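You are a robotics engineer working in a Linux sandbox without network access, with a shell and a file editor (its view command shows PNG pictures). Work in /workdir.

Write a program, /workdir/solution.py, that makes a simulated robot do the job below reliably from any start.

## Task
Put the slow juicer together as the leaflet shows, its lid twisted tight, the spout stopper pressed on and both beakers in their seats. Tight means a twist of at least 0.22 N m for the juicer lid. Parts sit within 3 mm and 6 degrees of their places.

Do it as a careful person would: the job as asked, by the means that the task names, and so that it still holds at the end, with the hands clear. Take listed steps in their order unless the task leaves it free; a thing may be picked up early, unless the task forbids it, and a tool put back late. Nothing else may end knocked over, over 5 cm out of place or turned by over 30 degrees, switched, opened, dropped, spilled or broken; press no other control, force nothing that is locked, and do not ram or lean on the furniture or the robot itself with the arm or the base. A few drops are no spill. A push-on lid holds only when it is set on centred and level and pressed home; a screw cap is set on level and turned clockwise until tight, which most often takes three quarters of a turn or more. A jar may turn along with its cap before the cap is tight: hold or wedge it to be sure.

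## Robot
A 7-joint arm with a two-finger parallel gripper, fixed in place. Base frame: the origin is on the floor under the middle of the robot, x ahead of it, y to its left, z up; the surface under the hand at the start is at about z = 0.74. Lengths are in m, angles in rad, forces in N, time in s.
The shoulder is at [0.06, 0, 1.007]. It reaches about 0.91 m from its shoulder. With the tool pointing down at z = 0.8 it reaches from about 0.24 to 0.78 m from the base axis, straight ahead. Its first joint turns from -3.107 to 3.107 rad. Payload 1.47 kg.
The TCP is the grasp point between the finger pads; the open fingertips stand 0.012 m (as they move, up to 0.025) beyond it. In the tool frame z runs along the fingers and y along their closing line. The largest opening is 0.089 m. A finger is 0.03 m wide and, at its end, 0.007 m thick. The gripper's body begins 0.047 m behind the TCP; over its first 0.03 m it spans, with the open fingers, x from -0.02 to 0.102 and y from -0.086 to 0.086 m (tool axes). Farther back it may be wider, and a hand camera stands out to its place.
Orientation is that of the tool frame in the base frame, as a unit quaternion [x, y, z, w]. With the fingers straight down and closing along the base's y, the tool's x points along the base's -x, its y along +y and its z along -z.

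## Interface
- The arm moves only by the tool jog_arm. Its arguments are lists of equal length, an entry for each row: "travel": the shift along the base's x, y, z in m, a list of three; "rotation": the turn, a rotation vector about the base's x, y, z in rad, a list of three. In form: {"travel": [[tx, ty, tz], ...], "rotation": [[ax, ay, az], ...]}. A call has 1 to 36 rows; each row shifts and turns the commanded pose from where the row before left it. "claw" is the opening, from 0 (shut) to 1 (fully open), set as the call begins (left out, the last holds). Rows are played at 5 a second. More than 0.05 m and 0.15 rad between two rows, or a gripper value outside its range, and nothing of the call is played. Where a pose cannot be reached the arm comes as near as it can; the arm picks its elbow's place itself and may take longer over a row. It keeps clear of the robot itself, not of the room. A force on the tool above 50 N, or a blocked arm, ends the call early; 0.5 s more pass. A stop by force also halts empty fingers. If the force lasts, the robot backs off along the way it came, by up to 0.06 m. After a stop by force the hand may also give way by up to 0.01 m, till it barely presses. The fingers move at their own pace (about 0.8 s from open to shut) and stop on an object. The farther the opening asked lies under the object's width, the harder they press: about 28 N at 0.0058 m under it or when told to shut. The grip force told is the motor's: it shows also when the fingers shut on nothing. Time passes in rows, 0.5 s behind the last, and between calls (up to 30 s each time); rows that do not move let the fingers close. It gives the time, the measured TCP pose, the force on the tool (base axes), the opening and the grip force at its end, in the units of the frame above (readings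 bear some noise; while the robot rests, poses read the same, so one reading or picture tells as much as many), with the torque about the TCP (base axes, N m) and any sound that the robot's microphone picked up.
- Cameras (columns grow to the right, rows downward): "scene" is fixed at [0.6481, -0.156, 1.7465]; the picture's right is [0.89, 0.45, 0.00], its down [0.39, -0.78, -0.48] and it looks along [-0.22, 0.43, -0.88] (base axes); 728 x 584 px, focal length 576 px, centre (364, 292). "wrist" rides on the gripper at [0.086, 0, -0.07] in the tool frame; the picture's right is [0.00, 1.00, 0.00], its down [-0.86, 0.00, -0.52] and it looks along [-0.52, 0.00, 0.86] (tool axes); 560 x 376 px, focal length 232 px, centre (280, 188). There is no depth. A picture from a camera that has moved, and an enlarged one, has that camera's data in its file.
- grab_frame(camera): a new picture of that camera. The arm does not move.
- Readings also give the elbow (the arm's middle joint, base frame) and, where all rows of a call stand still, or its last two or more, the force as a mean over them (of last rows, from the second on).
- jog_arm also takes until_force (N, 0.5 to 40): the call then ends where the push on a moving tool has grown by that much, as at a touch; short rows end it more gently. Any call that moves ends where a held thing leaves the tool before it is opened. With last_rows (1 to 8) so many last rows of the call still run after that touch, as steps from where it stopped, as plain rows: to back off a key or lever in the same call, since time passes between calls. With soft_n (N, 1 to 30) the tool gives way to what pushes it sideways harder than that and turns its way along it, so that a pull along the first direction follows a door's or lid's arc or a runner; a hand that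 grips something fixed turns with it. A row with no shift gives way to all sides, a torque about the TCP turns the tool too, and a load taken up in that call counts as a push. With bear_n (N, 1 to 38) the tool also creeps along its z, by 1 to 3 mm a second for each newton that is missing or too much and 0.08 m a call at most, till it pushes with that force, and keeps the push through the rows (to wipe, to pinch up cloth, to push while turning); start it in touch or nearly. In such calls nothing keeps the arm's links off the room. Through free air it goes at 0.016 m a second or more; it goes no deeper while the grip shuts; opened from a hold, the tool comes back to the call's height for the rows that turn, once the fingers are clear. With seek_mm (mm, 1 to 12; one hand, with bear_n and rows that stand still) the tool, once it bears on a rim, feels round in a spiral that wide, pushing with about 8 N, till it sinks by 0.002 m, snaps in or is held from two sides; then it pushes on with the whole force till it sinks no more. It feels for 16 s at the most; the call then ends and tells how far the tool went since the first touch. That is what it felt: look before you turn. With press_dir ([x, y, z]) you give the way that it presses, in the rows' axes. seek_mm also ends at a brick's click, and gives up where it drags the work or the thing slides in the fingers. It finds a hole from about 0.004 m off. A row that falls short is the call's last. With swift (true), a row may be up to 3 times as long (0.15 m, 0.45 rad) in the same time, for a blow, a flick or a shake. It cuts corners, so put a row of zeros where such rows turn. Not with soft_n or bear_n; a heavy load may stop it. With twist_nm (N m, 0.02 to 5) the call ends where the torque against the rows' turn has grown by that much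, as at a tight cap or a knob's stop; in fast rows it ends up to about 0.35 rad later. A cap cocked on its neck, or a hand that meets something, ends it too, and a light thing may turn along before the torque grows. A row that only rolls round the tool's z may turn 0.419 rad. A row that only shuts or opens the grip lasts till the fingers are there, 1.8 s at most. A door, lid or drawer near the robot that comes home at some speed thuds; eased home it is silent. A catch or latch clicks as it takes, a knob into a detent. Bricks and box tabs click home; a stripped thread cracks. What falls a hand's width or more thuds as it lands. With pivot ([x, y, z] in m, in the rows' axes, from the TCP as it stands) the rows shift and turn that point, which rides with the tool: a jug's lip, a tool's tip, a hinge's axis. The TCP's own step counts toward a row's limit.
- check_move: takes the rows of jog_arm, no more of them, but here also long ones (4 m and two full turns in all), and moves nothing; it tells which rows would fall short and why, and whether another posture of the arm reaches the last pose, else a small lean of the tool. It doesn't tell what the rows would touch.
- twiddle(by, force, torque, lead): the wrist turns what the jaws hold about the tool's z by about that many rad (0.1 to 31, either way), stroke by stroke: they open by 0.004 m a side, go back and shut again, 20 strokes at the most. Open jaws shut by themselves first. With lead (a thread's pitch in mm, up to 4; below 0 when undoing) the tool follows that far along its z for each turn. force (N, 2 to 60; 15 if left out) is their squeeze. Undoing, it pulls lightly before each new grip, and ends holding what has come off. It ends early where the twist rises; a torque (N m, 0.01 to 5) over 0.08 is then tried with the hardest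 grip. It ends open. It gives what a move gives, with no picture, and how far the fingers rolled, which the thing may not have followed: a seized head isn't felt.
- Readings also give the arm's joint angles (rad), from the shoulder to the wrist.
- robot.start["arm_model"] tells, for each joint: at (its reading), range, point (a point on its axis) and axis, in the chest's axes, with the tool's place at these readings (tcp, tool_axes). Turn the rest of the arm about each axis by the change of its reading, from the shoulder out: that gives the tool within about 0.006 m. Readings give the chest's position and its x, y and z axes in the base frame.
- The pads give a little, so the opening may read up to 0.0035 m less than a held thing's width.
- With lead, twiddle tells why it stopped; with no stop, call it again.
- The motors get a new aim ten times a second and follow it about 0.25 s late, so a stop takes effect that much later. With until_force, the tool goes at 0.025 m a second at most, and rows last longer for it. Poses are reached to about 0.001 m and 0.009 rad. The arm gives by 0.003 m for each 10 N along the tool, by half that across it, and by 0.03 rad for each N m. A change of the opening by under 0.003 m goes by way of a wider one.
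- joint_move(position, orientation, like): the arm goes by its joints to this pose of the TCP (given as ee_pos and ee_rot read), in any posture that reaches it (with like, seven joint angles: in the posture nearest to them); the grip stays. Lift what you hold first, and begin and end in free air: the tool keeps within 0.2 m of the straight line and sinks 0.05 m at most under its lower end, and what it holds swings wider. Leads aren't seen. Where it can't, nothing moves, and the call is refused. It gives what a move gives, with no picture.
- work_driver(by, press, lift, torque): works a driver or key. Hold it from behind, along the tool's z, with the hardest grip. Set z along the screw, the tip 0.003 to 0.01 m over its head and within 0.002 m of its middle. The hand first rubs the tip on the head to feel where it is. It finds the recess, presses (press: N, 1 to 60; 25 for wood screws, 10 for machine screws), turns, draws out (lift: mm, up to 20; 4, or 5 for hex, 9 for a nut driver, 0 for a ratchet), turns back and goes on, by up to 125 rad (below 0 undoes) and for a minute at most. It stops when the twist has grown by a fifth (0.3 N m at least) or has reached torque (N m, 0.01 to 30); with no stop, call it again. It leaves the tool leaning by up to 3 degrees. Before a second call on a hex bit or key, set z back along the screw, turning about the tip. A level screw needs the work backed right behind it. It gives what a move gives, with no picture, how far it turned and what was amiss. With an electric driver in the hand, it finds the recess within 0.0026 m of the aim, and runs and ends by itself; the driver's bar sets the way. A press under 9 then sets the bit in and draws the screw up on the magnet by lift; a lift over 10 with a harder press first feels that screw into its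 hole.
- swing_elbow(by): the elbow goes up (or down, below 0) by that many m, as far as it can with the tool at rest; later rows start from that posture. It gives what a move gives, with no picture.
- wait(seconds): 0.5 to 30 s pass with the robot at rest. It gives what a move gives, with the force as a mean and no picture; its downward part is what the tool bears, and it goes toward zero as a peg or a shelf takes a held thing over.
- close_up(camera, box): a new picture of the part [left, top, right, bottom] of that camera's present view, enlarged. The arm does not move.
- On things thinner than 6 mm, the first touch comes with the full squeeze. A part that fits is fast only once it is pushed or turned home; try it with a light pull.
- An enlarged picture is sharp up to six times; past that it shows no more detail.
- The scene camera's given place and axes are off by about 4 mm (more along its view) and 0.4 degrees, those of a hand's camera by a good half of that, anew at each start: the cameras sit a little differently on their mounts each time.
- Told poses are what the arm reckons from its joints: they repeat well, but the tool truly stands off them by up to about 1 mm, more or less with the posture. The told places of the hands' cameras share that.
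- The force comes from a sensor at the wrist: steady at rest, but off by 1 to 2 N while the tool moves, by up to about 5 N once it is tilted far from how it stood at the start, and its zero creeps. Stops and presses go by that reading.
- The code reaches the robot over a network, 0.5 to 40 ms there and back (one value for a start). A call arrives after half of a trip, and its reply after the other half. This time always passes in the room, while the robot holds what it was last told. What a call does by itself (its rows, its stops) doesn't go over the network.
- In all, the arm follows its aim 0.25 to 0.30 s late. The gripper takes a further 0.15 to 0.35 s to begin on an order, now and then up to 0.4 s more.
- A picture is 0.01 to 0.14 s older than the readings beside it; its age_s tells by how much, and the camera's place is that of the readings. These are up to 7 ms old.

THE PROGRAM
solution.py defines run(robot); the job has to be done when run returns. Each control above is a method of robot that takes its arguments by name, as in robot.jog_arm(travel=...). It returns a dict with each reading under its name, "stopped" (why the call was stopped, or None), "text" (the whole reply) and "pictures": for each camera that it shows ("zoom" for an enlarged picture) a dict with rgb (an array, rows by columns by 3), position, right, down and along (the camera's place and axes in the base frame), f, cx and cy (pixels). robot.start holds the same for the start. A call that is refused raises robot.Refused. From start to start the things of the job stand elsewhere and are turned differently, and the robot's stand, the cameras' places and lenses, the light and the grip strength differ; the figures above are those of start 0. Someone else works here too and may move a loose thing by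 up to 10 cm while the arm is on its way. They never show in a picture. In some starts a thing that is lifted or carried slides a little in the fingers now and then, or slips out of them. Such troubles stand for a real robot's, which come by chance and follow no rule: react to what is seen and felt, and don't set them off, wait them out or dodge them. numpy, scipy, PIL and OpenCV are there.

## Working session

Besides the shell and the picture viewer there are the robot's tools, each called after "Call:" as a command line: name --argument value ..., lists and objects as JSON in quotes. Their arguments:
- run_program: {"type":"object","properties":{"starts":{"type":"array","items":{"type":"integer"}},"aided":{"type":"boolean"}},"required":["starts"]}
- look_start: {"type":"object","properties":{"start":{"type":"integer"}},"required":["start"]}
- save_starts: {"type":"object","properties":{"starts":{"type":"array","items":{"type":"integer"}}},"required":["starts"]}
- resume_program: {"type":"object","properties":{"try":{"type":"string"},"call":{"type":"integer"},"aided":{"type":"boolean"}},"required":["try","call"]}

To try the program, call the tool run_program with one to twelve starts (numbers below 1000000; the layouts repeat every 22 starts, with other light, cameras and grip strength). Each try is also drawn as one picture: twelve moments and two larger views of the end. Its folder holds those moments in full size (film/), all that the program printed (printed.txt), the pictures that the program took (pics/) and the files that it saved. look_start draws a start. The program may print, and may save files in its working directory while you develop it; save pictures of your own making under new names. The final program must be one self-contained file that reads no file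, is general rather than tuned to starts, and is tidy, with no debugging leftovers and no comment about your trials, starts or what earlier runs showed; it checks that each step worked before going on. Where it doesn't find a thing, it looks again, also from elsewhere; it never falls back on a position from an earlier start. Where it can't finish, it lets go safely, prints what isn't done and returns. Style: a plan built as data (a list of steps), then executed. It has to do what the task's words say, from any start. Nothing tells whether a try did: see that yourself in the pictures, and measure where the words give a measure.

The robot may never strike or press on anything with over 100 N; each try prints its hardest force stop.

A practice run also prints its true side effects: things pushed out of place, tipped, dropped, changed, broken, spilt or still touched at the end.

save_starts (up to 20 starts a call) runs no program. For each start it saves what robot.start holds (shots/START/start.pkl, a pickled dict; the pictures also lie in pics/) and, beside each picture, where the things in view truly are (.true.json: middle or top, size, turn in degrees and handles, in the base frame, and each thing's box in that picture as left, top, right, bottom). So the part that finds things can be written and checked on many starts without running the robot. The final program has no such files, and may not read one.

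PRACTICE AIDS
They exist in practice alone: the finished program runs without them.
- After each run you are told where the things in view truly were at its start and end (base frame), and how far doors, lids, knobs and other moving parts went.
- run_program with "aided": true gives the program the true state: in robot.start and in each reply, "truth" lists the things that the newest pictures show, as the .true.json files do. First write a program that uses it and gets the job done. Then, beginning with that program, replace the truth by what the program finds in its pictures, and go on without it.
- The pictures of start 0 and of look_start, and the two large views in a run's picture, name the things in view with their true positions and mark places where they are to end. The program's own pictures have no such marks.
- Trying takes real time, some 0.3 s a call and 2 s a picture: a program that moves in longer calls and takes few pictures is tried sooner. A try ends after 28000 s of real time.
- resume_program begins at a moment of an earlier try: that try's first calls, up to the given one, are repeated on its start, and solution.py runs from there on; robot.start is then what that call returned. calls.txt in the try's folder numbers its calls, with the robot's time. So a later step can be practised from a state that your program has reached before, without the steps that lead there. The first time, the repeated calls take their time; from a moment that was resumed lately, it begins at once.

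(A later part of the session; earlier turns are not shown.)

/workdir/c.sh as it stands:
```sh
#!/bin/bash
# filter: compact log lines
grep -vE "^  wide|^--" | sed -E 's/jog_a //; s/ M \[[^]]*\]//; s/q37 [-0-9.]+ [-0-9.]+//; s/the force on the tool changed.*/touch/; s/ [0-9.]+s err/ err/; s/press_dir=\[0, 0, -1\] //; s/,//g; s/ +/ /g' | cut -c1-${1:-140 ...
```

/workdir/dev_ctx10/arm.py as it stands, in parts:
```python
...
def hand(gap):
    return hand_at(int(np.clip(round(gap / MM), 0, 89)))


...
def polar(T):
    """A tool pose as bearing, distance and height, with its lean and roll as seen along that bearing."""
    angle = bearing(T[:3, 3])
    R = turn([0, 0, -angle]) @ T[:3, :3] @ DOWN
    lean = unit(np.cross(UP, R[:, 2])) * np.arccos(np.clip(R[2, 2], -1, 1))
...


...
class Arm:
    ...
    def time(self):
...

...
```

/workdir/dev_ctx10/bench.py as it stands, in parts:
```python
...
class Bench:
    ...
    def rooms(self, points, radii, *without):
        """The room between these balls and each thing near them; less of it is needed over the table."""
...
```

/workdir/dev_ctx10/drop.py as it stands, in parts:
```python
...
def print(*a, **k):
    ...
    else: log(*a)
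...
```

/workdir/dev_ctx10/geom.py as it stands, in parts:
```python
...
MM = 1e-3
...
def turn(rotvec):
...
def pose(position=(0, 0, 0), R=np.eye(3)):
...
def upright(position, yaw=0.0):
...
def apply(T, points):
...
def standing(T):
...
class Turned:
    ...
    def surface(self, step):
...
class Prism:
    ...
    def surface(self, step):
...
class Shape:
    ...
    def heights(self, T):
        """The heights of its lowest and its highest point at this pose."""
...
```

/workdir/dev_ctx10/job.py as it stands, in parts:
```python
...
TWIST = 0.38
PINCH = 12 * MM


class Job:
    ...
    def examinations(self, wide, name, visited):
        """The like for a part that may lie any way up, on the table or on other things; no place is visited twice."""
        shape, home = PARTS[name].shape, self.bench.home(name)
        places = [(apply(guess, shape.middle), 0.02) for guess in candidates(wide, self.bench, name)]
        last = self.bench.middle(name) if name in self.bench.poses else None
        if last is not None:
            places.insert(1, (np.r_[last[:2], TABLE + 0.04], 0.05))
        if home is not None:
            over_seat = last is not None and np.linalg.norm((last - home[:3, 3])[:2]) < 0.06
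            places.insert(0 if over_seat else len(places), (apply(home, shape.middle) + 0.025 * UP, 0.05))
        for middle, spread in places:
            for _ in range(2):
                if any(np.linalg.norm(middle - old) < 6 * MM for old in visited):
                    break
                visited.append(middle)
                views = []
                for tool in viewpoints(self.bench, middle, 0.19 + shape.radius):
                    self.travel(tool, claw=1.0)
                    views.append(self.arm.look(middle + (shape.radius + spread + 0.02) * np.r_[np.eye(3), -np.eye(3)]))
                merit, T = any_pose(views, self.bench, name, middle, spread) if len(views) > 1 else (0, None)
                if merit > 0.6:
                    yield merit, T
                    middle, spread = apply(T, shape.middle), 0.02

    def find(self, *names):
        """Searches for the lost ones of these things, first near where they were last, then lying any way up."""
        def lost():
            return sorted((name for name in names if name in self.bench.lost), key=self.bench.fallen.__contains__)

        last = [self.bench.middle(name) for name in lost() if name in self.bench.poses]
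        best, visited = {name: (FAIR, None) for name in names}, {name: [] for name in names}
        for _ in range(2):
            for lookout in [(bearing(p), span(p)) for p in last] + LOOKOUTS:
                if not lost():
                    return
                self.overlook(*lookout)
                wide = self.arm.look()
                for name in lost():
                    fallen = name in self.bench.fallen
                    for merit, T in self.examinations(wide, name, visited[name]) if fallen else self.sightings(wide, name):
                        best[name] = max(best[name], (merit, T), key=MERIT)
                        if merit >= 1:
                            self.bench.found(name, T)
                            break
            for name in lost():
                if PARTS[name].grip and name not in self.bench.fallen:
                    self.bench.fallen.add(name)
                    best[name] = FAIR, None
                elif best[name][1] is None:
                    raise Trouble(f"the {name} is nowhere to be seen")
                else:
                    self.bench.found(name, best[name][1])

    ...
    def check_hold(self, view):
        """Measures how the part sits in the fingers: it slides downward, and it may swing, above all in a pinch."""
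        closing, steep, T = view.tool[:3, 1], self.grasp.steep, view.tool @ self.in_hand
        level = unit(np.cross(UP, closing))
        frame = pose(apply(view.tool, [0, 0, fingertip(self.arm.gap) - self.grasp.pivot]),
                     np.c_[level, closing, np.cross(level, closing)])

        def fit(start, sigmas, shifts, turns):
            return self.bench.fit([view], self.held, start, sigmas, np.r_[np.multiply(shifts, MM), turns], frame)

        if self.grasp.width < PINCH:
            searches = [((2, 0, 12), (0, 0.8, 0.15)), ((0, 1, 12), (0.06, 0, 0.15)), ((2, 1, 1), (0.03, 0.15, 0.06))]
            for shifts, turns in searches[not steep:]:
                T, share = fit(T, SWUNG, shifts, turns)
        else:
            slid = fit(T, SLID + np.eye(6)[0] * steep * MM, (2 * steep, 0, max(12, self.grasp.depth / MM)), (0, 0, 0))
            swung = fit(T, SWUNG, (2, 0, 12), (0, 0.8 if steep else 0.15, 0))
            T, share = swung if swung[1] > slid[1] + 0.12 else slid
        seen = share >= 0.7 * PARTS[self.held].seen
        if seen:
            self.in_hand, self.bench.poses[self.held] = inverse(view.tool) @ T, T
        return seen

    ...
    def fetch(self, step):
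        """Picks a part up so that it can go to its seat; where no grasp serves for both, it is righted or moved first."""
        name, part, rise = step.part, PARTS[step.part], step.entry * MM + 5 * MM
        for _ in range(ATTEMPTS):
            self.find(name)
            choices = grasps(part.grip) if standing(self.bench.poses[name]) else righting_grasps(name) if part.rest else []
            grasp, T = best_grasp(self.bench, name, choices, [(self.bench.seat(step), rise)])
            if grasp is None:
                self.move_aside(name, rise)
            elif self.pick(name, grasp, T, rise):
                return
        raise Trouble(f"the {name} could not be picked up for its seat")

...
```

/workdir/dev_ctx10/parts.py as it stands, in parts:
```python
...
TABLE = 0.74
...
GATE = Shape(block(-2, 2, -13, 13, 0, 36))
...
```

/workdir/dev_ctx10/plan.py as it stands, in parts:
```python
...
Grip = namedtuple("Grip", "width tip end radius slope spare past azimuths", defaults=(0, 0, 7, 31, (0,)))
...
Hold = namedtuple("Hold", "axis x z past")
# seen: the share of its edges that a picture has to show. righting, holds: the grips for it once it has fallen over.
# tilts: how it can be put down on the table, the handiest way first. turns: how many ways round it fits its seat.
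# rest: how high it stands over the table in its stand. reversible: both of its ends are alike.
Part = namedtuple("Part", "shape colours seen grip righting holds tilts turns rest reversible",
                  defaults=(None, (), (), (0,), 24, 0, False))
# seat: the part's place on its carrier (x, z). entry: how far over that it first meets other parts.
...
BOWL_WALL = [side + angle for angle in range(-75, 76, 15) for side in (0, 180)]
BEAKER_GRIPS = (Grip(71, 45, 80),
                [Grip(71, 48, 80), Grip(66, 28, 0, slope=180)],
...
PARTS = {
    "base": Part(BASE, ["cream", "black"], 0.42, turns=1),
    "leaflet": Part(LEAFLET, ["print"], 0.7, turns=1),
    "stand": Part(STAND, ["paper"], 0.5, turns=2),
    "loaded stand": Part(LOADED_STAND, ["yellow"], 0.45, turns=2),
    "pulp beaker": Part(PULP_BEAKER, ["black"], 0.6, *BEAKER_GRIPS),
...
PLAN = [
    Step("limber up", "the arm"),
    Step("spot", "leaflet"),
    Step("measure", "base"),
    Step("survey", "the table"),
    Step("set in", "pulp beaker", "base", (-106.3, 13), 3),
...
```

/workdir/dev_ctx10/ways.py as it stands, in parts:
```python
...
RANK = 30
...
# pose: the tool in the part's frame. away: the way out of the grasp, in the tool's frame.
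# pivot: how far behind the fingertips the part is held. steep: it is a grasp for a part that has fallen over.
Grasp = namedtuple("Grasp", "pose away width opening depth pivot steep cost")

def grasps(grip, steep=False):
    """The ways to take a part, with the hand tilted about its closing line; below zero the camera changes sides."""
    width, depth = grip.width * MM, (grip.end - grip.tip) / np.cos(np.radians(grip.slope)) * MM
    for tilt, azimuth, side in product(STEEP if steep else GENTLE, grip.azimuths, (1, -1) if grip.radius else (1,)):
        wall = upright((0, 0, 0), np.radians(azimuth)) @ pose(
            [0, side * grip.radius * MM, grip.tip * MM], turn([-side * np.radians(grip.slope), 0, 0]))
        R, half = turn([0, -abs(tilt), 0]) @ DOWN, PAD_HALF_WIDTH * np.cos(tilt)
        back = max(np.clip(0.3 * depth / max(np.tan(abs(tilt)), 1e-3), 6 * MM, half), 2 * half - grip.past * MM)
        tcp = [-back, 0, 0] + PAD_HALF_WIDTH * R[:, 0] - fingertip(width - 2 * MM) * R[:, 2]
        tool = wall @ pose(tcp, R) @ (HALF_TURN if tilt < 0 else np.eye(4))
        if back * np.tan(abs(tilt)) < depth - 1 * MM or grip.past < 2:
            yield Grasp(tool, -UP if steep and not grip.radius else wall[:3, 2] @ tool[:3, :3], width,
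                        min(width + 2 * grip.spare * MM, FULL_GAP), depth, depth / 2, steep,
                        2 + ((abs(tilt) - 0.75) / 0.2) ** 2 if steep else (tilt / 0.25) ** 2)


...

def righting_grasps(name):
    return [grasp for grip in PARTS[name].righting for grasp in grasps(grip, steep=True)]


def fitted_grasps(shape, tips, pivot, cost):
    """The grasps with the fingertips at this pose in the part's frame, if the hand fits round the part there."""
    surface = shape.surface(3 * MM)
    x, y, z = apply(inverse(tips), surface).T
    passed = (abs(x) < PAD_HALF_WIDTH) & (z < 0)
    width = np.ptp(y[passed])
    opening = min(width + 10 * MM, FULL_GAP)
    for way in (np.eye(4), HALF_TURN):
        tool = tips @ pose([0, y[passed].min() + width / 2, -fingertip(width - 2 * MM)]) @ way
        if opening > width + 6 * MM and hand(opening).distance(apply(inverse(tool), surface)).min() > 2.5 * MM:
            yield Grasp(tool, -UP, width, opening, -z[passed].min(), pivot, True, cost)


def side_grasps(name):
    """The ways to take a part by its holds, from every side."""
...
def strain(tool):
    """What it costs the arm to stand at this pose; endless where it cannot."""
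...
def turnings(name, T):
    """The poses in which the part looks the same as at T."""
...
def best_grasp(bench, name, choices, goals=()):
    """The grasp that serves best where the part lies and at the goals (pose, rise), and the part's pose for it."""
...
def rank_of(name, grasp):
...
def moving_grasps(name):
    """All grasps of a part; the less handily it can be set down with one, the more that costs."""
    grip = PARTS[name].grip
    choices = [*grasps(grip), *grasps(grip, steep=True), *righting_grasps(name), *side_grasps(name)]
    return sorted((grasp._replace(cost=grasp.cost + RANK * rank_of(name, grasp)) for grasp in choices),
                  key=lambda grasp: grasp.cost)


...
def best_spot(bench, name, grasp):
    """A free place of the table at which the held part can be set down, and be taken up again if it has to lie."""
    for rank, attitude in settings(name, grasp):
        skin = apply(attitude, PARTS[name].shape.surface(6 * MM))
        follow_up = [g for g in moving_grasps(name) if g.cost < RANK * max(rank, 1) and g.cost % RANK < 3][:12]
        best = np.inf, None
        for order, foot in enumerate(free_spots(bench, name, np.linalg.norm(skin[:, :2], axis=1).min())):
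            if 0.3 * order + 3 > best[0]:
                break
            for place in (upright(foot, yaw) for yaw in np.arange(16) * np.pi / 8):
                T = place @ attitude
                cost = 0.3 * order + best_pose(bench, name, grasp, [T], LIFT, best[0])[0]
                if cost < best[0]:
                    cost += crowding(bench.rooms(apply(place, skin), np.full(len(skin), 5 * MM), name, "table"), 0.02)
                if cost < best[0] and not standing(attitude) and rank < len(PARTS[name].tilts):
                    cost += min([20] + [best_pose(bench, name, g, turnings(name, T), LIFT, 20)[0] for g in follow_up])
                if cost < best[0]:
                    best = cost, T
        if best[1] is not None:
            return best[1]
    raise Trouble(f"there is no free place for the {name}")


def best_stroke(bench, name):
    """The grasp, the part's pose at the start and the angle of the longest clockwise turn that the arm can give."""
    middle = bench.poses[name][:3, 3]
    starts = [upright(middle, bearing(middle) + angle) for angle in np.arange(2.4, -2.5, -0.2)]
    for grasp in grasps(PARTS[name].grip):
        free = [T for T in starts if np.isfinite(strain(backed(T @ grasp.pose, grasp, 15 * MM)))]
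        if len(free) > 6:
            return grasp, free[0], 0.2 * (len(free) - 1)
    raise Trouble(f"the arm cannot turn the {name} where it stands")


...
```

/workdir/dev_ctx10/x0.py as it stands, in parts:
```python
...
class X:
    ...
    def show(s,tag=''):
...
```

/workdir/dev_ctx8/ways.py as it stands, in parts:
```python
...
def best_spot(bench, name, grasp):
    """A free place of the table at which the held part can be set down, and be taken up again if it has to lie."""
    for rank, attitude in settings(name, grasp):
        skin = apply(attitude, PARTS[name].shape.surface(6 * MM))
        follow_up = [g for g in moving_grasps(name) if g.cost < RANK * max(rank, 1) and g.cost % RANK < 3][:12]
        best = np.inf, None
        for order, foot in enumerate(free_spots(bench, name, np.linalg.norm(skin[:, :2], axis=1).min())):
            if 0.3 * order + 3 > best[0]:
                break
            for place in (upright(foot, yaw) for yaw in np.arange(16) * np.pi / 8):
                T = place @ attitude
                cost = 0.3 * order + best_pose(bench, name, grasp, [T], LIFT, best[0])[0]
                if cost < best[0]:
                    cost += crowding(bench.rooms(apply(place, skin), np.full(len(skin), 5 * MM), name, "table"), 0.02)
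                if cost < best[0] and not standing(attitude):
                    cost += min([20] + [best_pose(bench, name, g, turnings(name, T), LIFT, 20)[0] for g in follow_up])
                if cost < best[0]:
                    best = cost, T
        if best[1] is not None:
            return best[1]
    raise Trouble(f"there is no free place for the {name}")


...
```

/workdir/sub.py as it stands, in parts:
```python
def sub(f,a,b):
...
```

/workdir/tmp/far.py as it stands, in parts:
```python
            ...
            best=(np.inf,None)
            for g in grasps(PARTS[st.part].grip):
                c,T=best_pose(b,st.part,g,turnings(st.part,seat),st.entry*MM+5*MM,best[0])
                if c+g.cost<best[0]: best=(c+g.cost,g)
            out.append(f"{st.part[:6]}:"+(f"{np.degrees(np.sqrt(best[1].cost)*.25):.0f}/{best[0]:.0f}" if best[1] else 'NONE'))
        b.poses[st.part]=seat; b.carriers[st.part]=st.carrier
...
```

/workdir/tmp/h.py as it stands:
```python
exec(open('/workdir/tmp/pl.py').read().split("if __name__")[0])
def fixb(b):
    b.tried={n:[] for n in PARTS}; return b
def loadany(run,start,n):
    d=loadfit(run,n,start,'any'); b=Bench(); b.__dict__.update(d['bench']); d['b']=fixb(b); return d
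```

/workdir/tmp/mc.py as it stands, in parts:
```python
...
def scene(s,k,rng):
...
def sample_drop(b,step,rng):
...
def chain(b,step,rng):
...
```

```bash
cd /workdir; cat > tmp/e1.py <<'E'
from sub import *
import re
sub('job.py','''                if merit > 0.6:
                    yield merit, T
                    middle''','''                if merit > 0.95:
                    yield merit, T
                if merit > 0.6:
                    middle''')
sub('job.py','if PARTS[name].grip and','if PARTS[name].grips and')
sub('job.py','''            choices = grasps(part.grip) if standing(self.bench.poses[name]) else righting_grasps(name) if part.rest else []
''','''            choices = upright_grasps(name) if standing(self.bench.poses[name]) else righting_grasps(name) * bool(part.rest)
''')
sub('ways.py','''def righting_grasps(name):''','''def upright_grasps(name):
    return [grasp._replace(cost=grasp.cost + 12 * k) for k, grip in enumerate(PARTS[name].grips) for grasp in grasps(grip)]


def righting_grasps(name):''')
sub('ways.py','''    grip = PARTS[name].grip
    choices = [*grasps(grip), *grasps(grip, steep=True), *righting_grasps(name), *side_grasps(name)]''','''    choices = [*upright_grasps(name), *grasps(PARTS[name].grips[0], steep=True), *righting_grasps(name), *side_grasps(name)]''')
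sub('ways.py','for grasp in grasps(PARTS[name].grip):','for grasp in upright_grasps(name):')
s=open('dev/plan.py').read()
s=s.replace('seen grip righting','seen grips righting').replace('defaults=(None, (), (), (0,), 24, 0, False)','defaults=((), (), (), (0,), 24, 0, False)')
s=s.replace('BEAKER_GRIPS = (Grip(71, 45, 80),','BEAKER_GRIPS = ([Grip(71, 45, 80)],')
s=re.sub(r'(\], 0\.\d+, )(Grip\([^\n]*\)),\n',r'\1[\2],\n',s)
s=s.replace('[Grip(26, 21.5, 36, spare=6)],\n                 [Grip(26, 10, 36, spare=5, past=0.9)],','[Grip(26, 21.5, 36, spare=6), Grip(4, 22, 36, azimuths=(90,))],\n                 [Grip(26, 10, 36, spare=5, past=0.9), Grip(4, 20, 36, past=11, azimuths=(90,))],')
s=s.replace('[Grip(32, 4.5, 12, spare=3.5)]','[Grip(32, 4.5, 12, spare=3.5), Grip(32, 6, 12, spare=2.5)]')
s=s.replace('# seen: the share of its edges that a picture has to show. righting, holds: the grips for it once it has fallen over.','# seen: the share of its edges that a picture has to show. grips: how it is taken as it stands, the surest way first.\n# righting, holds: how it is taken once it has fallen over.')
open('dev/plan.py','w').write(s)
E
PYTHONPATH=. python tmp/e1.py; sed -n 18,64p dev/plan.py; sed -i 's/grasps(part.grip)/upright_grasps(name)/' tmp/mc.py; sed -i 's/grasps(PARTS\[st.part\].grip)/upright_grasps(st.part)/; s/np.sqrt(best\[1\].cost)/np.sqrt(best[1].cost%12)/' tmp/far.py; python tmp/far.py 0.70,0.72,0.74,0.76
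```

```text
BOWL_WALL = [side + angle for angle in range(-75, 76, 15) for side in (0, 180)]
BEAKER_GRIPS = ([Grip(71, 45, 80)],
                [Grip(71, 48, 80), Grip(66, 28, 0, slope=180)],
                [Hold("y", 0, 42, 10), Hold("z", 22, 40, 8)], (0, 87, 180))
PARTS = {
    "base": Part(BASE, ["cream", "black"], 0.42, turns=1),
    "leaflet": Part(LEAFLET, ["print"], 0.7, turns=1),
    "stand": Part(STAND, ["paper"], 0.5, turns=2),
    "loaded stand": Part(LOADED_STAND, ["yellow"], 0.45, turns=2),
    "pulp beaker": Part(PULP_BEAKER, ["black"], 0.6, *BEAKER_GRIPS),
    "juice beaker": Part(JUICE_BEAKER, ["teal"], 0.42, *BEAKER_GRIPS),
    "sieve": Part(SIEVE, ["green"], 0.55, [Grip(58.8, 22.7, 31)],
                  [Grip(76, 29, 12, slope=180, spare=6)],
                  [Hold("y", 0, 20, 10), Hold("z", 18, 15, 8)], (0, 50, 60, 72, 180)),
    "bowl": Part(BOWL, ["teal", "black"], 0.35, [Grip(5.8, 27, 55, radius=50, azimuths=BOWL_WALL)],
                 [], [Hold("y", -75, 10, 8), Hold("y", 80, 8, 8)], (0, 35, 50, 180), turns=1),
    "stopper": Part(STOPPER, ["orange"], 0.55, [Grip(20.8, 5, 19, spare=6)],
                    [Grip(20.8, 2, 20, past=8.4), Grip(20.8, 18, 0, slope=180, past=8.4)],
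                    [Hold("y", 0, 10, 7), Hold("z", 0, 10, 7)], (0, 90, 180)),
    "gate": Part(GATE, ["yellow"], 0.6, [Grip(26, 21.5, 36, spare=6), Grip(4, 22, 36, azimuths=(90,))],
                 [Grip(26, 10, 36, spare=5, past=0.9), Grip(4, 20, 36, past=11, azimuths=(90,))],
                 [Hold("y", 0, 18, 1), Hold("z", 0, 18, 1)], (0, 90), turns=2, rest=4, reversible=True),
    "ring": Part(RING, ["red"], 0.55, [Grip(32, 4.5, 12, spare=3.5), Grip(32, 6, 12, spare=2.5)],
                 [Grip(32, 1.5, 12, past=14)],
                 [Hold("y", 0, 8, 4), Hold("y", 10, 8, 4), Hold("z", 8, 6, 6)], (0, 90), reversible=True),
    "cage": Part(CAGE, ["green", "green"], 0.42, [Grip(6.8, 53, 66, radius=43.6, spare=5)],
                 [Grip(6.8, 47, 66, radius=43.6), Grip(10.5, 15, 0, radius=41.8, slope=180)],
                 [Hold("z", 40, 33, 8)], (0, 90, 180)),
    "basket": Part(BASKET, ["black", "black"], 0.5, [Grip(81.4, 68.5, 82)],
                   [Grip(81.4, 58, 82), Grip(66, 25, 0, slope=180)],
                   [Hold("y", 0, 44, 10), Hold("z", 26, 41, 8)], (0, 80, 180)),
    "auger": Part(AUGER, ["brown", "brown"], 0.36, [Grip(17.2, 69.5, 83)],
                  [Grip(17.2, 67.5, 83)], [Hold("y", 0, 83, 7)], (0, 84)),
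    "lid": Part(LID, ["teal"], 0.38, [Grip(40, 68, 100)],
                [Grip(40, 68, 100), Grip(6.7, 24, 0, radius=53.6, slope=180)],
                [Hold("y", 0, 82, 10)], (0, 94, 132, 180)),
    "hopper": Part(HOPPER, ["cream"], 0.55, [Grip(5, 25, 40, radius=29.6, slope=41, spare=5)],
                   [Grip(48.4, 13, 0, slope=180)], [Hold("y", 0, -1, 10)], (0, 63, 75, 180)),
    "pusher": Part(PUSHER, ["black"], 0.5, [Grip(21.8, 62, 85, spare=5)],
                   [Grip(21.8, 56, 85, past=20), Grip(28.8, 28, 0, slope=180, past=14)],
                   [Hold("y", 0, 26, 8), Hold("y", 0, 68, 7)], (0, 84, 180)),
}
CUPS = ("pulp beaker", "juice beaker", "sieve", "bowl", "cage", "basket", "hopper")

PLAN = [
    Step("limber up", "the arm"),
0.7 -95 pulp b:8/2 juice :8/1 sieve:8/2 bowl:0/0 stoppe:16/3 gate:40/12 ring:8/18 cage:8/5 basket:16/3 auger:16/2 lid:16/1 stroke 16/1.6 hopper:0/0 pusher:24/4
0.7 -75 pulp b:0/0 juice :24/6 sieve:16/3 bowl:0/0 stoppe:16/5 gate:8/3 ring:8/18 cage:8/5 basket:16/3 auger:16/2 lid:16/1 stroke 16/1.6 hopper:0/0 pusher:24/4
0.72 -95 pulp b:16/5 juice :8/1 sieve:8/3 bowl:8/0 stoppe:16/3 gate:16/17 ring:8/19 cage:8/6 basket:16/4 auger:16/3 lid:16/2 stroke 24/1.6 hopper:0/0 pusher:24/5
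0.72 -75 pulp b:8/0 juice :40/10 sieve:16/4 bowl:8/0 stoppe:24/7 gate:8/16 ring:8/19 cage:8/6 basket:16/4 auger:16/3 lid:16/2 stroke 24/1.6 hopper:0/0 pusher:24/5
0.74 -95 pulp b:24/6 juice :16/3 sieve:24/5 bowl:16/1 stoppe:16/5 gate:16/17 ring:16/20 cage:16/6 basket:24/5 auger:24/3 lid:24/3 stroke 24/1.2 hopper:0/0 pusher:32/6
0.74 -75 pulp b:8/1 juice :NONE sieve:24/5 bowl:16/1 stoppe:24/10 gate:16/16 ring:16/20 cage:16/6 basket:24/5 auger:24/3 lid:24/3 stroke 24/1.2 hopper:0/0 pusher:32/6
0.76 -95 pulp b:40/10 juice :24/5 sieve:32/8 bowl:16/2 stoppe:24/8 gate:24/18 ring:NONE cage:24/8 basket:24/6 auger:24/4 lid:24/4 stroke 32/1.2 hopper:0/0 pusher:32/7
0.76 -75 pulp b:16/2 juice :NONE sieve:32/8 bowl:16/2 stoppe:24/11 gate:16/17 ring:NONE cage:16/7 basket:24/6 auger:24/4 lid:24/4 stroke 32/1.2 hopper:0/0 pusher:32/7
```

```bash
cd /workdir; cat > tmp/g1.py <<'E'
exec(open('/workdir/tmp/mc.py').read().split("if __name__")[0])
for seed in range(10):
    rng=np.random.default_rng(seed); s=int(rng.integers(20)); b=scene(s,9,rng); step=PLAN[9]
    for _ in range(100):
        T,_=sample_drop(b,step,rng); m=apply(T,GATE.middle)
        T=upright((m[0],m[1],TABLE+.013),rng.uniform(0,7))@pose(R=turn([np.pi/2,0,0]))@pose((0,0,-.018))
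        sk=apply(T,GATE.surface(5*MM))
        if b.rooms(sk,np.zeros(len(sk)),'gate','table').min()>1*MM: break
    b.poses['gate']=T; t=time.time(); print(seed,s,*chain(b,step,rng),round(time.time()-t),flush=True)
E
python tmp/g1.py; sed -n '364,376p' runs/028_start76/log.txt | ./c.sh 100; sed -n '425,441p' runs/028_start76/calls.txt | cut -c1-80
```

```text
0 17 OK ['r2>90'] 4
1 9 OK ['r0>0'] 2
2 16 OK ['r0>0'] 2
3 16 OK ['skew', 'r2>90!'] 19
4 14 LOOP ['r2>90', 'r2>90', 'r2>90', 'r2>90', 'r2>90', 'r2>90'] 11
5 13 OK ['r2>90', 'r0>0'] 4
6 8 LOOP ['r2>90', 'r2>90', 'r2>90', 'r2>90', 'r2>90', 'r2>90'] 9
7 18 OK ['skew', 'r2>90!'] 17
8 14 OK [] 1
9 8 OK [] 1
DROPPED gate 7 of 27
 #426 t=955.2 n=5 claw=0.47 [510.6 350.7 861.1] F [-0.3 -0.6 0.7] gap 42.0 0.1 
set in gate: dropped on purpose
 #427 t=956.4 n=1 claw=0.43 [510.1 349.9 861.8] F [0.0 -0.6 0.8] gap 38.1 0.1 
 #428 t=959.8 n=14 [434.3 291.2 1158.6] F [0.4 -0.2 1.6] gap 38.1 0.1 
 #431 t=970.4 n=24 claw=1.00 [390.4 429.4 864.1] F [0.1 -0.4 1.1] gap 88.7 0.1 
 #434 t=975.9 n=19 claw=1.00 [391.7 469.9 873.5] F [0.2 -0.2 1.0] gap 88.7 0.2 
 #435 swing t=977.1 n=0 by=0.30 [392.0 469.2 873.1] F [0.1 -0.3 1.3] gap 88.7 0.1 XTRA out of reach 
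 #438 t=984.1 n=26 claw=1.00 [371.2 477.4 869.7] F [0.1 -0.6 0.2] gap 88.7 0.1 
 any119 gate merit 1.82 at [395. 473. 13.] tilt 90.0 err [ 0.5 -0.3 0. ] true tilt 90
 #441 t=1015.8 n=8 claw=0.50 [385.8 470.6 894.5] F [0.9 0.0 1.5] gap 44.9 0.0 
 fit120 gate 0.84 d [-0.5 -0.0 0.1] [0.0 -0.1 -0.0] at [383.9 486.4 13.0] err [0.1 -0.7 -0.0] tilt 9
425 953.6 s jog_arm
426 955.2 s jog_arm
427 956.4 s jog_arm
428 959.8 s jog_arm
429 960.8 s wait
430 960.9 s grab_frame
431 970.4 s jog_arm
432 971.4 s wait
433 971.4 s close_up
434 975.9 s jog_arm
435 977.1 s swing_elbow
436 978.1 s wait
437 978.1 s close_up
438 984.1 s jog_arm
439 985.2 s wait
440 985.2 s close_up
441 1015.8 s jog_arm
```

```bash
cd /workdir; cat > tmp/g2.py <<'E'
exec(open('/workdir/tmp/mc.py').read().split("if __name__")[0])
T=upright((0.45,0.4,TABLE+.013),0.3)@pose(R=turn([np.pi/2,0,0]))@pose((0,0,-.018))
for g in grasps(PARTS['gate'].righting[1],True):
    print(round(g.cost,1),rank_of('gate',g),[(round(np.degrees(np.arccos(-(U@g.pose)[2,2]))),round((hand(g.width).heights(U@g.pose)[0]-TABLE)*1e3,1),round(strain(U@g.pose),1)) for U in turnings('gate',T) if (U@g.pose)[2,2]<-0.2])
E
python tmp/g2.py
```

```text
2.1 0 [(50, np.float64(-13.3), np.float64(1.5)), (50, np.float64(-13.3), np.float64(1.2))]
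2.1 0 [(50, np.float64(1.9), np.float64(2.0)), (50, np.float64(1.9), np.float64(1.8))]
2.2 0 [(42, np.float64(1.9), np.float64(1.0)), (42, np.float64(1.9), np.float64(0.2))]
2.2 0 [(42, np.float64(1.9), np.float64(1.5)), (42, np.float64(1.9), np.float64(0.8))]
2.9 0 [(58, np.float64(-30.6), np.float64(1.8)), (58, np.float64(-30.6), inf)]
2.9 0 [(58, np.float64(1.9), np.float64(2.5)), (58, np.float64(1.9), inf)]
3.3 0 [(34, np.float64(1.9), np.float64(0.6)), (34, np.float64(1.9), np.float64(0.1))]
3.3 2 [(34, np.float64(1.9), np.float64(1.0)), (34, np.float64(1.9), np.float64(0.6))]
4.7 0 [(66, np.float64(-47.3), np.float64(2.2)), (66, np.float64(-47.3), inf)]
4.7 0 [(66, np.float64(1.9), inf), (66, np.float64(1.9), inf)]
5.4 0 [(26, np.float64(5.3), np.float64(0.4)), (26, np.float64(5.3), np.float64(0.1))]
5.4 2 [(26, np.float64(5.3), np.float64(0.6)), (26, np.float64(5.3), np.float64(0.6))]
9.3 0 [(78, np.float64(-70.5), np.float64(2.6)), (78, np.float64(-70.5), inf)]
9.3 0 [(78, np.float64(-16.5), inf), (78, np.float64(-16.5), inf)]
16.1 0 []
```

```bash
cd /workdir; cat > tmp/e1.py <<'E'
from sub import *
sub('ways.py','if g.cost < RANK * max(rank, 1) and g.cost % RANK < 3][:12]','if g.steep and g.cost < RANK * max(rank, 1) and g.cost % RANK < 3]')
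sub('ways.py',' and not standing(attitude) and rank < len(PARTS[name].tilts):',' and not standing(attitude):')
E
PYTHONPATH=. python tmp/e1.py; python tmp/g1.py; ls tmp/*.txt tmp/mc* | head -20
```

```text
0 17 OK ['r2>90'] 4
1 9 OK ['r0>0'] 2
2 16 OK ['r0>0'] 2
3 16 OK ['skew', 'r2>90!'] 18
4 14 LOOP ['r2>90', 'r2>90', 'r2>90', 'r2>90', 'r2>90', 'r2>90'] 94
5 13 OK ['r2>90'] 3
6 8 LOOP ['r2>90', 'r2>90', 'r2>90', 'r2>90', 'r2>90', 'r2>90'] 98
7 18 OK ['skew', 'r2>90!'] 18
8 14 OK [] 1
9 8 OK [] 1
tmp/a.txt
tmp/b.txt
tmp/c.txt
tmp/mc.py
tmp/mc0.txt
tmp/mc0.txt
tmp/mc1.txt
tmp/mc1.txt
tmp/mc2.py
tmp/mc3.py
```

```bash
cd /workdir; cat > tmp/g3.py <<'E'
exec(open('/workdir/tmp/mc.py').read().split("if __name__")[0])
for seed in (4,6):
    rng=np.random.default_rng(seed); s=int(rng.integers(20)); b=scene(s,9,rng); step=PLAN[9]
    for _ in range(100):
        T,_=sample_drop(b,step,rng); m=apply(T,GATE.middle)
        T=upright((m[0],m[1],TABLE+.013),rng.uniform(0,7))@pose(R=turn([np.pi/2,0,0]))@pose((0,0,-.018))
        sk=apply(T,GATE.surface(5*MM))
        if b.rooms(sk,np.zeros(len(sk)),'gate','table').min()>1*MM: break
    b.poses['gate']=T
    for _ in range(2):
        g,T=best_grasp(b,'gate',moving_grasps('gate')); print(g.width,g.cost,polar(T@g.pose).round(2))
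        spot=best_spot(b,'gate',g); b.poses['gate']=spot; print(spot.round(3), GATE.heights(spot))
E
python tmp/g3.py
```

```text
0.036000000000000004 68 [ 0.49  0.39  0.78 -0.   -0.    1.08]
[[-0.   -0.   -1.    0.74]
 [-0.92 -0.39  0.    0.24]
 [-0.39  0.92 -0.    0.75]
 [ 0.    0.    0.    1.  ]] (np.float64(0.74), np.float64(0.7655052592133096))
0.036000000000000004 68 [ 0.34  0.7   0.77  0.38 -0.13 -1.91]
[[-0.   -0.   -1.    0.74]
 [-0.92 -0.39  0.    0.24]
 [-0.39  0.92 -0.    0.75]
 [ 0.    0.    0.    1.  ]] (np.float64(0.74), np.float64(0.7655052592133096))
0.03600000000000002 68 [ 1.15  0.56  0.77 -0.39 -0.03 -1.48]
[[-0.5  -0.5  -0.71  0.65]
 [ 0.5   0.5  -0.71  0.16]
 [ 0.71 -0.7   0.    0.75]
 [ 0.    0.    0.    1.  ]] (np.float64(0.74), np.float64(0.7610990634446066))
0.036000000000000004 68 [ 0.24  0.6   0.77  0.34  0.21 -1.02]
[[ 0.5   0.5  -0.71  0.65]
 [-0.5  -0.5  -0.71  0.16]
 [-0.71  0.7  -0.    0.75]
 [ 0.    0.    0.    1.  ]] (np.float64(0.74), np.float64(0.7610990634446066))
```

```bash
cd /workdir; cat > tmp/e1.py <<'E'
from sub import *
sub('ways.py','if cost < best[0] and not standing(attitude):','if cost < best[0] and not standing(attitude) and rank < len(PARTS[name].tilts):')
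E
PYTHONPATH=. python tmp/e1.py; ./build.sh dev runs/028_start76/state9.pkl 9; sed -i 's/job.bench.__dict__.update(st\[.bench.\])/&; job.bench.fell("gate", upright((0.41, 0.45, 0.76)))/' solution.py; grep -c 'job.bench.fell("gate"' solution.py
```

```text
2100 /workdir/solution.py
1
```

Call:
resume_program --try "028_start76" --call 428 --aided true

```text
start 76: the program ran to its end; ended at 1148 s after 75 calls; force stops 0; side effects: none; picture: runs/029_start76/film.png
truly, at the start (base frame, m): juicer base middle [0.541, 0.483, 0.815], turned 150.0 degrees; juice beaker middle [0.103, 0.683, 0.78], turned -162.0 degrees; pulp beaker middle [0.799, 0.067, 0.78], turned 67.0 degrees; juice sieve middle [0.324, 0.422, 0.755], turned 34.0 degrees; juicer bowl middle [0.197, 0.815, 0.767], turned -28.0 degrees; pulp gate middle [0.451, 0.333, 0.762], turned -53.0 degrees; sealing ring middle [0.398, 0.302, 0.746], turned -143.0 degrees; wiper cage middle [0.81, 0.329, 0.773], turned -40.0 degrees; strainer basket middle [0.691, 0.208, 0.781], turned -21.0 degrees; juicer auger middle [0.525, 0.255, 0.782], turned -146.0 degrees; feed hopper middle [0.202, 0.557, 0.76], turned 35.0 degrees; food pusher middle [0.582, 0.132, 0.783], turned 129.0 degrees; spout stopper middle [0.415, 0.409, 0.75], turned -121.0 degrees; juicer lid middle [0.328, 0.611, 0.79], turned -43.0 degrees
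truly, at the end (base frame, m): juicer base middle [0.541, 0.483, 0.815], turned 150.0 degrees; juice beaker middle [0.449, 0.536, 0.793], turned -117.0 degrees; pulp beaker middle [0.633, 0.43, 0.793], turned 37.0 degrees; juice sieve middle [0.449, 0.536, 0.83], turned -26.0 degrees; juicer bowl middle [0.539, 0.484, 0.882], turned 151.0 degrees; pulp gate middle [0.616, 0.439, 0.879], turned 60.0 degrees; sealing ring middle [0.398, 0.302, 0.746], turned -143.0 degrees; wiper cage middle [0.81, 0.329, 0.773], turned -40.0 degrees; strainer basket middle [0.691, 0.208, 0.781], turned -21.0 degrees; juicer auger middle [0.525, 0.255, 0.782], turned -146.0 degrees; feed hopper middle [0.202, 0.557, 0.76], turned 35.0 degrees; food pusher middle [0.582, 0.132, 0.783], turned 129.0 degrees; spout stopper middle [0.466, 0.524, 0.881], turned 118.0 degrees; juicer lid middle [0.328, 0.611, 0.79], turned -43.0 degrees; small drying stand middle [0.451, 0.333, 0.746], turned -53.0 degrees; slow juicer leaflet middle [0.75, 0.654, 0.873], turned -49.0 degrees
The juicer is put together.
real 1394
```

```bash
cd /workdir; cat runs/029_start76/log.txt | ./c.sh 130 | cut -c1-130 | grep -vE "swing" | tail -32
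```

```text
 #422 t=1081.5 n=20 claw=1.00 [421.3 453.3 921.7] F [0.0 -0.5 0.4] gap 88.7 0.1 
 #426 t=1088.5 n=21 claw=1.00 [363.3 415.7 870.5] F [-0.2 -0.9 0.3] gap 88.7 0.1 
 any006 gate merit 1.69 at [388. 411. 13.] tilt 90.0 err [0.6 0.4 0. ] true tilt 90
 #429 t=1107.1 n=15 claw=0.20 [389.7 381.5 892.4] F [-0.4 -0.6 1.2] gap 17.7 0.0 
 fit7 gate 0.92 d [0.1 -0.0 0.3] [-0.0 0.1 -0.0] at [386.7 429.0 13.0] err [0.6 0.1 0.0] tilt 90/90.0 yaw -179.0/-177.3
 #433 t=1114.3 n=5 until_force=8 [389.2 356.9 788.5] F [-0.5 -0.2 1.3] gap 17.7 0.0 
 fit8 gate 0.97 d [-0.1 -0.0 1.6] [-0.0 0.0 -0.0] at [386.9 427.8 13.0] err [0.8 -1.2 0.0] tilt 90/90.0 yaw -179.0/-177.2
 #438 t=1117.3 n=1 [389.3 364.7 783.5] F [-0.4 -0.6 1.4] gap 17.7 0.0 
 #439 t=1119.1 n=6 until_force=5 [388.9 381.7 769.7] F [-0.6 -0.5 1.4] gap 17.7 0.1 
 #440 t=1120.5 n=1 claw=0.00 [389.0 381.7 769.8] F [-0.5 -0.8 1.4] gap 4.4 26.1 
 #441 t=1121.7 n=3 [388.7 380.5 804.9] F [-0.5 -0.7 1.1] gap 4.1 25.7 
 #442 t=1130.8 n=36 [609.2 306.7 851.8] F [0.1 -0.5 2.0] gap 4.1 26.2 
 #443 t=1133.3 n=9 [608.6 426.2 949.9] F [0.1 -0.3 2.1] gap 4.1 25.9 
 fit9 gate 0.95 d [-0.0 -0.0 -0.9] [0.1 -0.0 -0.0] at [617.1 439.9 162.3] err [0.1 -1.1 0.3] tilt 180/0.1 yaw 61.0/-29.2
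 fit10 gate 1.00 d [-0.0 0.0 -0.2] [0.0 0.1 0.0] at [617.1 439.8 162.5] err [0.1 -1.2 0.5] tilt 180/0.2 yaw 61.0/-29.3
 fit11 gate 1.00 d [-0.0 0.0 -0.0] [0.0 0.1 0.0] at [617.0 439.8 162.6] err [0.1 -1.2 0.6] tilt 180/0.2 yaw 61.0/-29.3
 fit12 base 0.63 d [0.0 1.3 -0.1] [0.0 -0.0 -0.3] at [540.4 481.3 -0.2] err [-0.6 -1.6 0.3] tilt 0/0.0 yaw 150.0/149.7
 #446 t=1137.4 n=2 until_force=8 [607.3 424.6 929.0] F [0.2 -0.4 2.1] gap 4.1 25.6 
 fit13 gate 0.96 d [0.0 0.0 0.2] [-0.0 0.0 0.0] at [615.6 438.4 141.4] err [-0.3 -0.7 0.4] tilt 180/0.3 yaw 60.0/-29.7
 fit14 gate 0.96 d [0.0 0.0 0.0] [0.0 -0.0 0.0] at [615.6 438.3 141.4] err [-0.3 -0.7 0.4] tilt 180/0.3 yaw 60.0/-29.7
 fit15 gate 1.00 d [-2.0 0.0 0.4] [0.0 6.4 0.0] at [614.7 436.7 140.6] err [-0.3 -0.6 -0.5] tilt 180/6.3 yaw 60.0/-29.7
 fit16 bowl 0.54 d [0.5 0.2 0.4] [-0.0 0.0 0.1] at [540.3 481.7 115.1] err [-0.5 -1.3 0.6] tilt 0/0.0 yaw 150.0/150.3
 #449 t=1140.6 n=2 [604.7 422.0 928.2] F [0.2 -0.4 1.9] gap 4.1 25.3 
 #450 t=1141.6 n=2 [605.5 421.4 928.2] F [0.3 -0.3 2.0] gap 4.1 25.9 
 #451 t=1144.6 n=13 until_force=4 [605.2 421.6 906.0] F [0.1 -0.3 2.7] gap 4.1 26.2 STOP row 12: touch
 lowered 0.7
 #452 t=1145.8 n=1 claw=0.20 [605.1 421.6 905.9] F [0.2 -0.2 2.4] gap 18.0 0.0 
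 #453 t=1147.3 n=4 [593.8 402.0 927.6] F [0.2 -0.2 2.0] gap 18.0 0.1 
 fit17 gate 0.93 d [-0.1 -0.0 -0.4] [0.1 -0.1 0.2] at [615.7 438.8 118.7] err [-0.4 -0.2 -2.3] tilt 173/0.1 yaw 60.0/-29.5
 seated [-0.05 -0.01 -0.45] lean 0.1 share 0.93
The juicer is put together.
real 1394
```

```bash
cd /workdir; cat > tmp/e1.py <<'E'
from sub import *
sub('job.py','if self.grasp.width < PINCH:','if self.grasp.pinch:')
sub('job.py','PINCH = 12 * MM\n','')
sub('ways.py','''# pivot: how far behind the fingertips the part is held. steep: it is a grasp for a part that has fallen over.
Grasp = namedtuple("Grasp", "pose away width opening depth pivot steep cost")''','''# pivot: how far behind the fingertips the part is held. pinch: it is held by its wall.
# steep: it is a grasp for a part that has fallen over.
Grasp = namedtuple("Grasp", "pose away width opening depth pivot pinch steep cost")''')
sub('ways.py','depth, depth / 2, steep,','depth, depth / 2, grip.radius > 0, steep,')
sub('ways.py','pivot, True, cost)','pivot, False, True, cost)')
E
PYTHONPATH=. python tmp/e1.py; cat dev/head.py dev/geom.py
```

```text
from collections import namedtuple
from copy import copy
from functools import lru_cache
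from itertools import product
from operator import itemgetter

import cv2
import numpy as np
from scipy.ndimage import maximum_filter1d
from scipy.spatial.transform import Rotation

# ---------------------------------------------------------------- geometry

MM = 1e-3
UP = np.array([0.0, 0.0, 1.0])


def unit(v):
    return v / np.maximum(np.linalg.norm(v, axis=-1, keepdims=True), 1e-12)


def turn(rotvec):
    return Rotation.from_rotvec(rotvec).as_matrix()


def rotvec(R):
    return Rotation.from_matrix(R).as_rotvec()


def wrap(angle):
    return (angle + np.pi) % (2 * np.pi) - np.pi


def pose(position=(0, 0, 0), R=np.eye(3)):
    T = np.eye(4)
    T[:3, :3], T[:3, 3] = R, position
    return T


def upright(position, yaw=0.0):
    return pose(position, turn([0, 0, yaw]))


HALF_TURN = upright((0, 0, 0), np.pi)


def inverse(T):
    return pose(-T[:3, :3].T @ T[:3, 3], T[:3, :3].T)


def apply(T, points):
    return np.asarray(points) @ T[:3, :3].T + T[:3, 3]


def shifted(T, offset):
    return pose(T[:3, 3] + offset, T[:3, :3])


def nudged(T, change, frame):
    """T after a shift and a turn (six numbers) given in the axes of frame, about its origin."""
    return frame @ pose(change[:3], turn(change[3:])) @ inverse(frame) @ T


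def apart(A, B):
    return float(np.linalg.norm((B - A)[:3, 3]))


def angle_between(A, B):
    return float(np.linalg.norm(rotvec(B[:3, :3] @ A[:3, :3].T)))


def between(A, B, share):
    return pose(A[:3, 3] + share * (B - A)[:3, 3], turn(share * rotvec(B[:3, :3] @ A[:3, :3].T)) @ A[:3, :3])


def yaw_of(T):
    return float(np.arctan2(T[1, 0], T[0, 0]))


def lean_of(T):
    return float(np.arccos(np.clip(T[2, 2], -1, 1)))


def standing(T):
    return lean_of(T) < 0.15


class Outline:
    """A polygon (given in mm) with a table of signed distances."""

    def __init__(self, corners):
        p = np.array(corners, float) * MM
        self.points = p = p if cv2.contourArea(np.float32(corners), oriented=True) > 0 else p[::-1]
        along = np.roll(p, -1, 0) - p
        self.normals = unit(np.c_[along[:, 1], -along[:, 0]])
        self.sharp = np.sum(self.normals * np.roll(self.normals, 1, 0), 1) < np.cos(np.radians(50))
        self.cell = max(0.2 * MM, np.ptp(p, axis=0).max() / 600)
        self.low, self.high = p.min(0) - 10 * MM, p.max(0) + 10 * MM
        self.table = None

    def distance(self, q):
        if self.table is None:
            width, height = ((self.high - self.low) / self.cell).astype(int) + 2
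            inside = np.zeros((height, width), np.uint8)
            cv2.fillPoly(inside, [np.round((self.points - self.low) / self.cell * 16).astype(np.int32)], 1, shift=4)
            spread = [cv2.distanceTransform(m, cv2.DIST_L2, cv2.DIST_MASK_PRECISE) for m in (1 - inside, inside)]
            self.table = (spread[0] - spread[1] + inside) * self.cell
        near = np.clip(q, self.low, self.high)
        index = np.round((near - self.low) / self.cell).astype(int)
        return self.table[index[..., 1], index[..., 0]] + np.linalg.norm(q - near, axis=-1)


class Turned:
    """A solid of revolution about an upright axis; its section is given as (radius, height) in mm."""

    def __init__(self, section, x=0.0, clear=False, drawn=True):
        self.outline = Outline(section)
        self.centre = np.array([x * MM, 0.0, 0.0])
        self.clear, self.drawn = clear, drawn
        self.solid = Outline([(r if r > 0 else -9, z) for r, z in section])

    def distance(self, points):
        p = points - self.centre
        return self.solid.distance(np.stack([np.hypot(p[..., 0], p[..., 1]), p[..., 2]], -1))

    def surface(self, step):
        out = []
        corners = self.outline.points
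        for a, b in zip(corners, np.roll(corners, -1, 0)):
            for r, z in np.linspace(a, b, int(np.linalg.norm(b - a) / step) + 1, endpoint=False):
                t = np.linspace(0, 2 * np.pi, int(2 * np.pi * r / step) + 1, endpoint=False)
                out.append(np.c_[r * np.cos(t), r * np.sin(t), np.full(len(t), z)])
        return np.concatenate(out) + self.centre

    def edges(self, eye, step):
        """Points and tangents of the creases and outlines that an eye at this place can expect."""
        eye = eye - self.centre
        corners, normals = self.outline.points, self.outline.normals
        points, tangents = [], []
        for i, (r, z) in enumerate(corners):
            if r > 0:
                t = np.linspace(0, 2 * np.pi, max(24, int(2 * np.pi * r / step)), endpoint=False)
                out = np.c_[np.cos(t), np.sin(t), np.zeros(len(t))]
                p = r * out + z * UP
                a, b = (np.sum((n[0] * out + n[1] * UP) * (eye - p), 1) for n in (normals[i - 1], normals[i]))
                keep = (a * b < 0) | (self.outline.sharp[i] & (self.clear | (a > 0)))
                points.append(p[keep])
                tangents.append(np.cross(UP, out[keep]))
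            (r2, z2), (nr, nz) = corners[(i + 1) % len(corners)], normals[i]
            if nr > 0.05:
                cos = (nr * r + nz * (z - eye[2])) / (nr * np.hypot(eye[0], eye[1]) + 1e-9)
                count = int(np.hypot(r2 - r, z2 - z) / step)
                for side in (-1, 1) if abs(cos) < 1 and count else ():
                    t = np.arctan2(eye[1], eye[0]) + side * np.arccos(cos)
                    a, b = (np.array([q * np.cos(t), q * np.sin(t), h]) for q, h in ((r, z), (r2, z2)))
                    points.append(a + np.outer((np.arange(count) + 0.5) / count, b - a))
                    tangents.append(np.tile(unit(b - a), (count, 1)))
        return np.concatenate(points) + self.centre, np.concatenate(tangents)


class Prism:
    """An upright prism over a polygon, between two heights (all in mm)."""

    def __init__(self, corners, bottom, top, clear=False, drawn=True):
        self.outline = Outline(corners)
        self.bottom, self.top = bottom * MM, top * MM
        self.clear, self.drawn = clear, drawn

    def distance(self, points):
        a = self.outline.distance(points[..., :2])
        b = np.maximum(self.bottom - points[..., 2], points[..., 2] - self.top)
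        return np.minimum(np.maximum(a, b), 0) + np.hypot(np.maximum(a, 0), np.maximum(b, 0))

    def surface(self, step):
        corners = self.outline.points
        rim = np.concatenate([np.linspace(a, b, int(np.linalg.norm(b - a) / step) + 1, endpoint=False)
                              for a, b in zip(corners, np.roll(corners, -1, 0))])
        grid = np.stack(np.meshgrid(*(np.arange(a, b, step) + step / 2 for a, b in
                                      zip(corners.min(0), corners.max(0)))), -1).reshape(-1, 2)
        grid = grid[self.outline.distance(grid) < 0]
        layers = [(rim, z) for z in np.linspace(self.bottom, self.top, int((self.top - self.bottom) / step) + 2)]
        return np.concatenate([np.c_[xy, np.full(len(xy), z)] for xy, z in
                               layers + [(grid, self.bottom), (grid, self.top)]])

    def edges(self, eye, step):
        corners, normals = self.outline.points, self.outline.normals
        facing = np.sum(normals * (eye[:2] - corners), 1) > 0
        lines = []
        for i, (a, b) in enumerate(zip(corners, np.roll(corners, -1, 0))):
            for z, seen in ((self.top, eye[2] > self.top), (self.bottom, eye[2] < self.bottom)):
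                if seen or facing[i] or self.clear:
                    lines.append((np.r_[a, z], np.r_[b, z]))
            if facing[i] != facing[i - 1] or (self.outline.sharp[i] and (facing[i] or self.clear)):
                lines.append((np.r_[a, self.bottom], np.r_[a, self.top]))
        points, tangents = [np.zeros((0, 3))], [np.zeros((0, 3))]
        for a, b in lines:
            count = max(1, int(np.linalg.norm(b - a) / step))
            points.append(a + np.outer((np.arange(count) + 0.5) / count, b - a))
            tangents.append(np.tile(unit(b - a), (count, 1)))
        return np.concatenate(points), np.concatenate(tangents)


class Laid:
    """A solid moved to another pose."""

    def __init__(self, solid, T):
        self.solid, self.T, self.back = solid, T, inverse(T)
        self.clear, self.drawn = solid.clear, solid.drawn

    def distance(self, points):
        return self.solid.distance(apply(self.back, points))

    def surface(self, step):
        return apply(self.T, self.solid.surface(step))

    def edges(self, eye, step):
        points, tangents = self.solid.edges(apply(self.back, eye), step)
        return apply(self.T, points), tangents @ self.T[:3, :3].T


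def slab(corners, half_width, **look):
    """A prism that lies along x, over a polygon in (y, z)."""
    return Laid(Prism(corners, -half_width, half_width, **look), pose(R=np.eye(3)[:, [1, 2, 0]]))


def block(x0, x1, y0, y1, bottom, top, **look):
    return Prism([(x0, y0), (x1, y0), (x1, y1), (x0, y1)], bottom, top, **look)


class Shape:
    """A rigid thing made of solids."""

    def __init__(self, *solids):
        self.solids = solids
        self._surfaces = {}
        points = self.surface(8 * MM)
        self.middle, self.half = (points.min(0) + points.max(0)) / 2, np.ptp(points, axis=0) / 2
        self.radius = float(np.linalg.norm(points - self.middle, axis=1).max())
        self.height = float(points[:, 2].max())

    def surface(self, step):
        if step not in self._surfaces:
            self._surfaces[step] = np.concatenate([s.surface(step) for s in self.solids])
        return self._surfaces[step]

    def distance(self, points):
        return np.min([s.distance(points) for s in self.solids], 0)

    def heights(self, T):
        """The heights of its lowest and its highest point at this pose."""
        z = apply(T, self.surface(4 * MM))[:, 2]
        return z.min(), z.max()

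    def lying(self, degrees):
        """Its pose when it lies on the ground at this tilt, with its middle over the origin."""
        T = pose(R=turn([0, np.radians(degrees), 0]))
        return shifted(T, -np.r_[apply(T, self.middle)[:2], self.heights(T)[0]])

    def edges(self, eye, step):
        points, tangents = (np.concatenate(a) for a in zip(*(s.edges(eye, step) for s in self.solids if s.drawn)))
        return points, tangents

    def hides(self, points, eye, margin):
        """Which points are hidden from the eye by the opaque solids, grown by margin."""
        opaque = [s for s in self.solids if not s.clear]
        hidden = np.zeros(len(points), bool)
        ways, lengths = unit(eye - points), np.linalg.norm(eye - points, axis=1)
        nearest = np.sum((self.middle - points) * ways, 1)
        chord = (self.radius + 2 * MM) ** 2 - np.sum((self.middle - points) ** 2, 1) + nearest ** 2
        chord = np.sqrt(np.maximum(chord, 0))
        gone, end = np.maximum(nearest - chord, 0.5 * MM), np.minimum(nearest + chord, lengths - 5 * MM)
        busy = np.flatnonzero((gone < end) & bool(opaque))
        while len(busy):
            at = points[busy] + ways[busy] * gone[busy, None]
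            room = np.min([s.distance(at) for s in opaque], 0) - margin
            hidden[busy] = room < 0
            gone[busy] += np.maximum(0.7 * room, 1.0 * MM)
            busy = busy[(room >= 0) & (gone[busy] < end[busy])]
        return hidden
```

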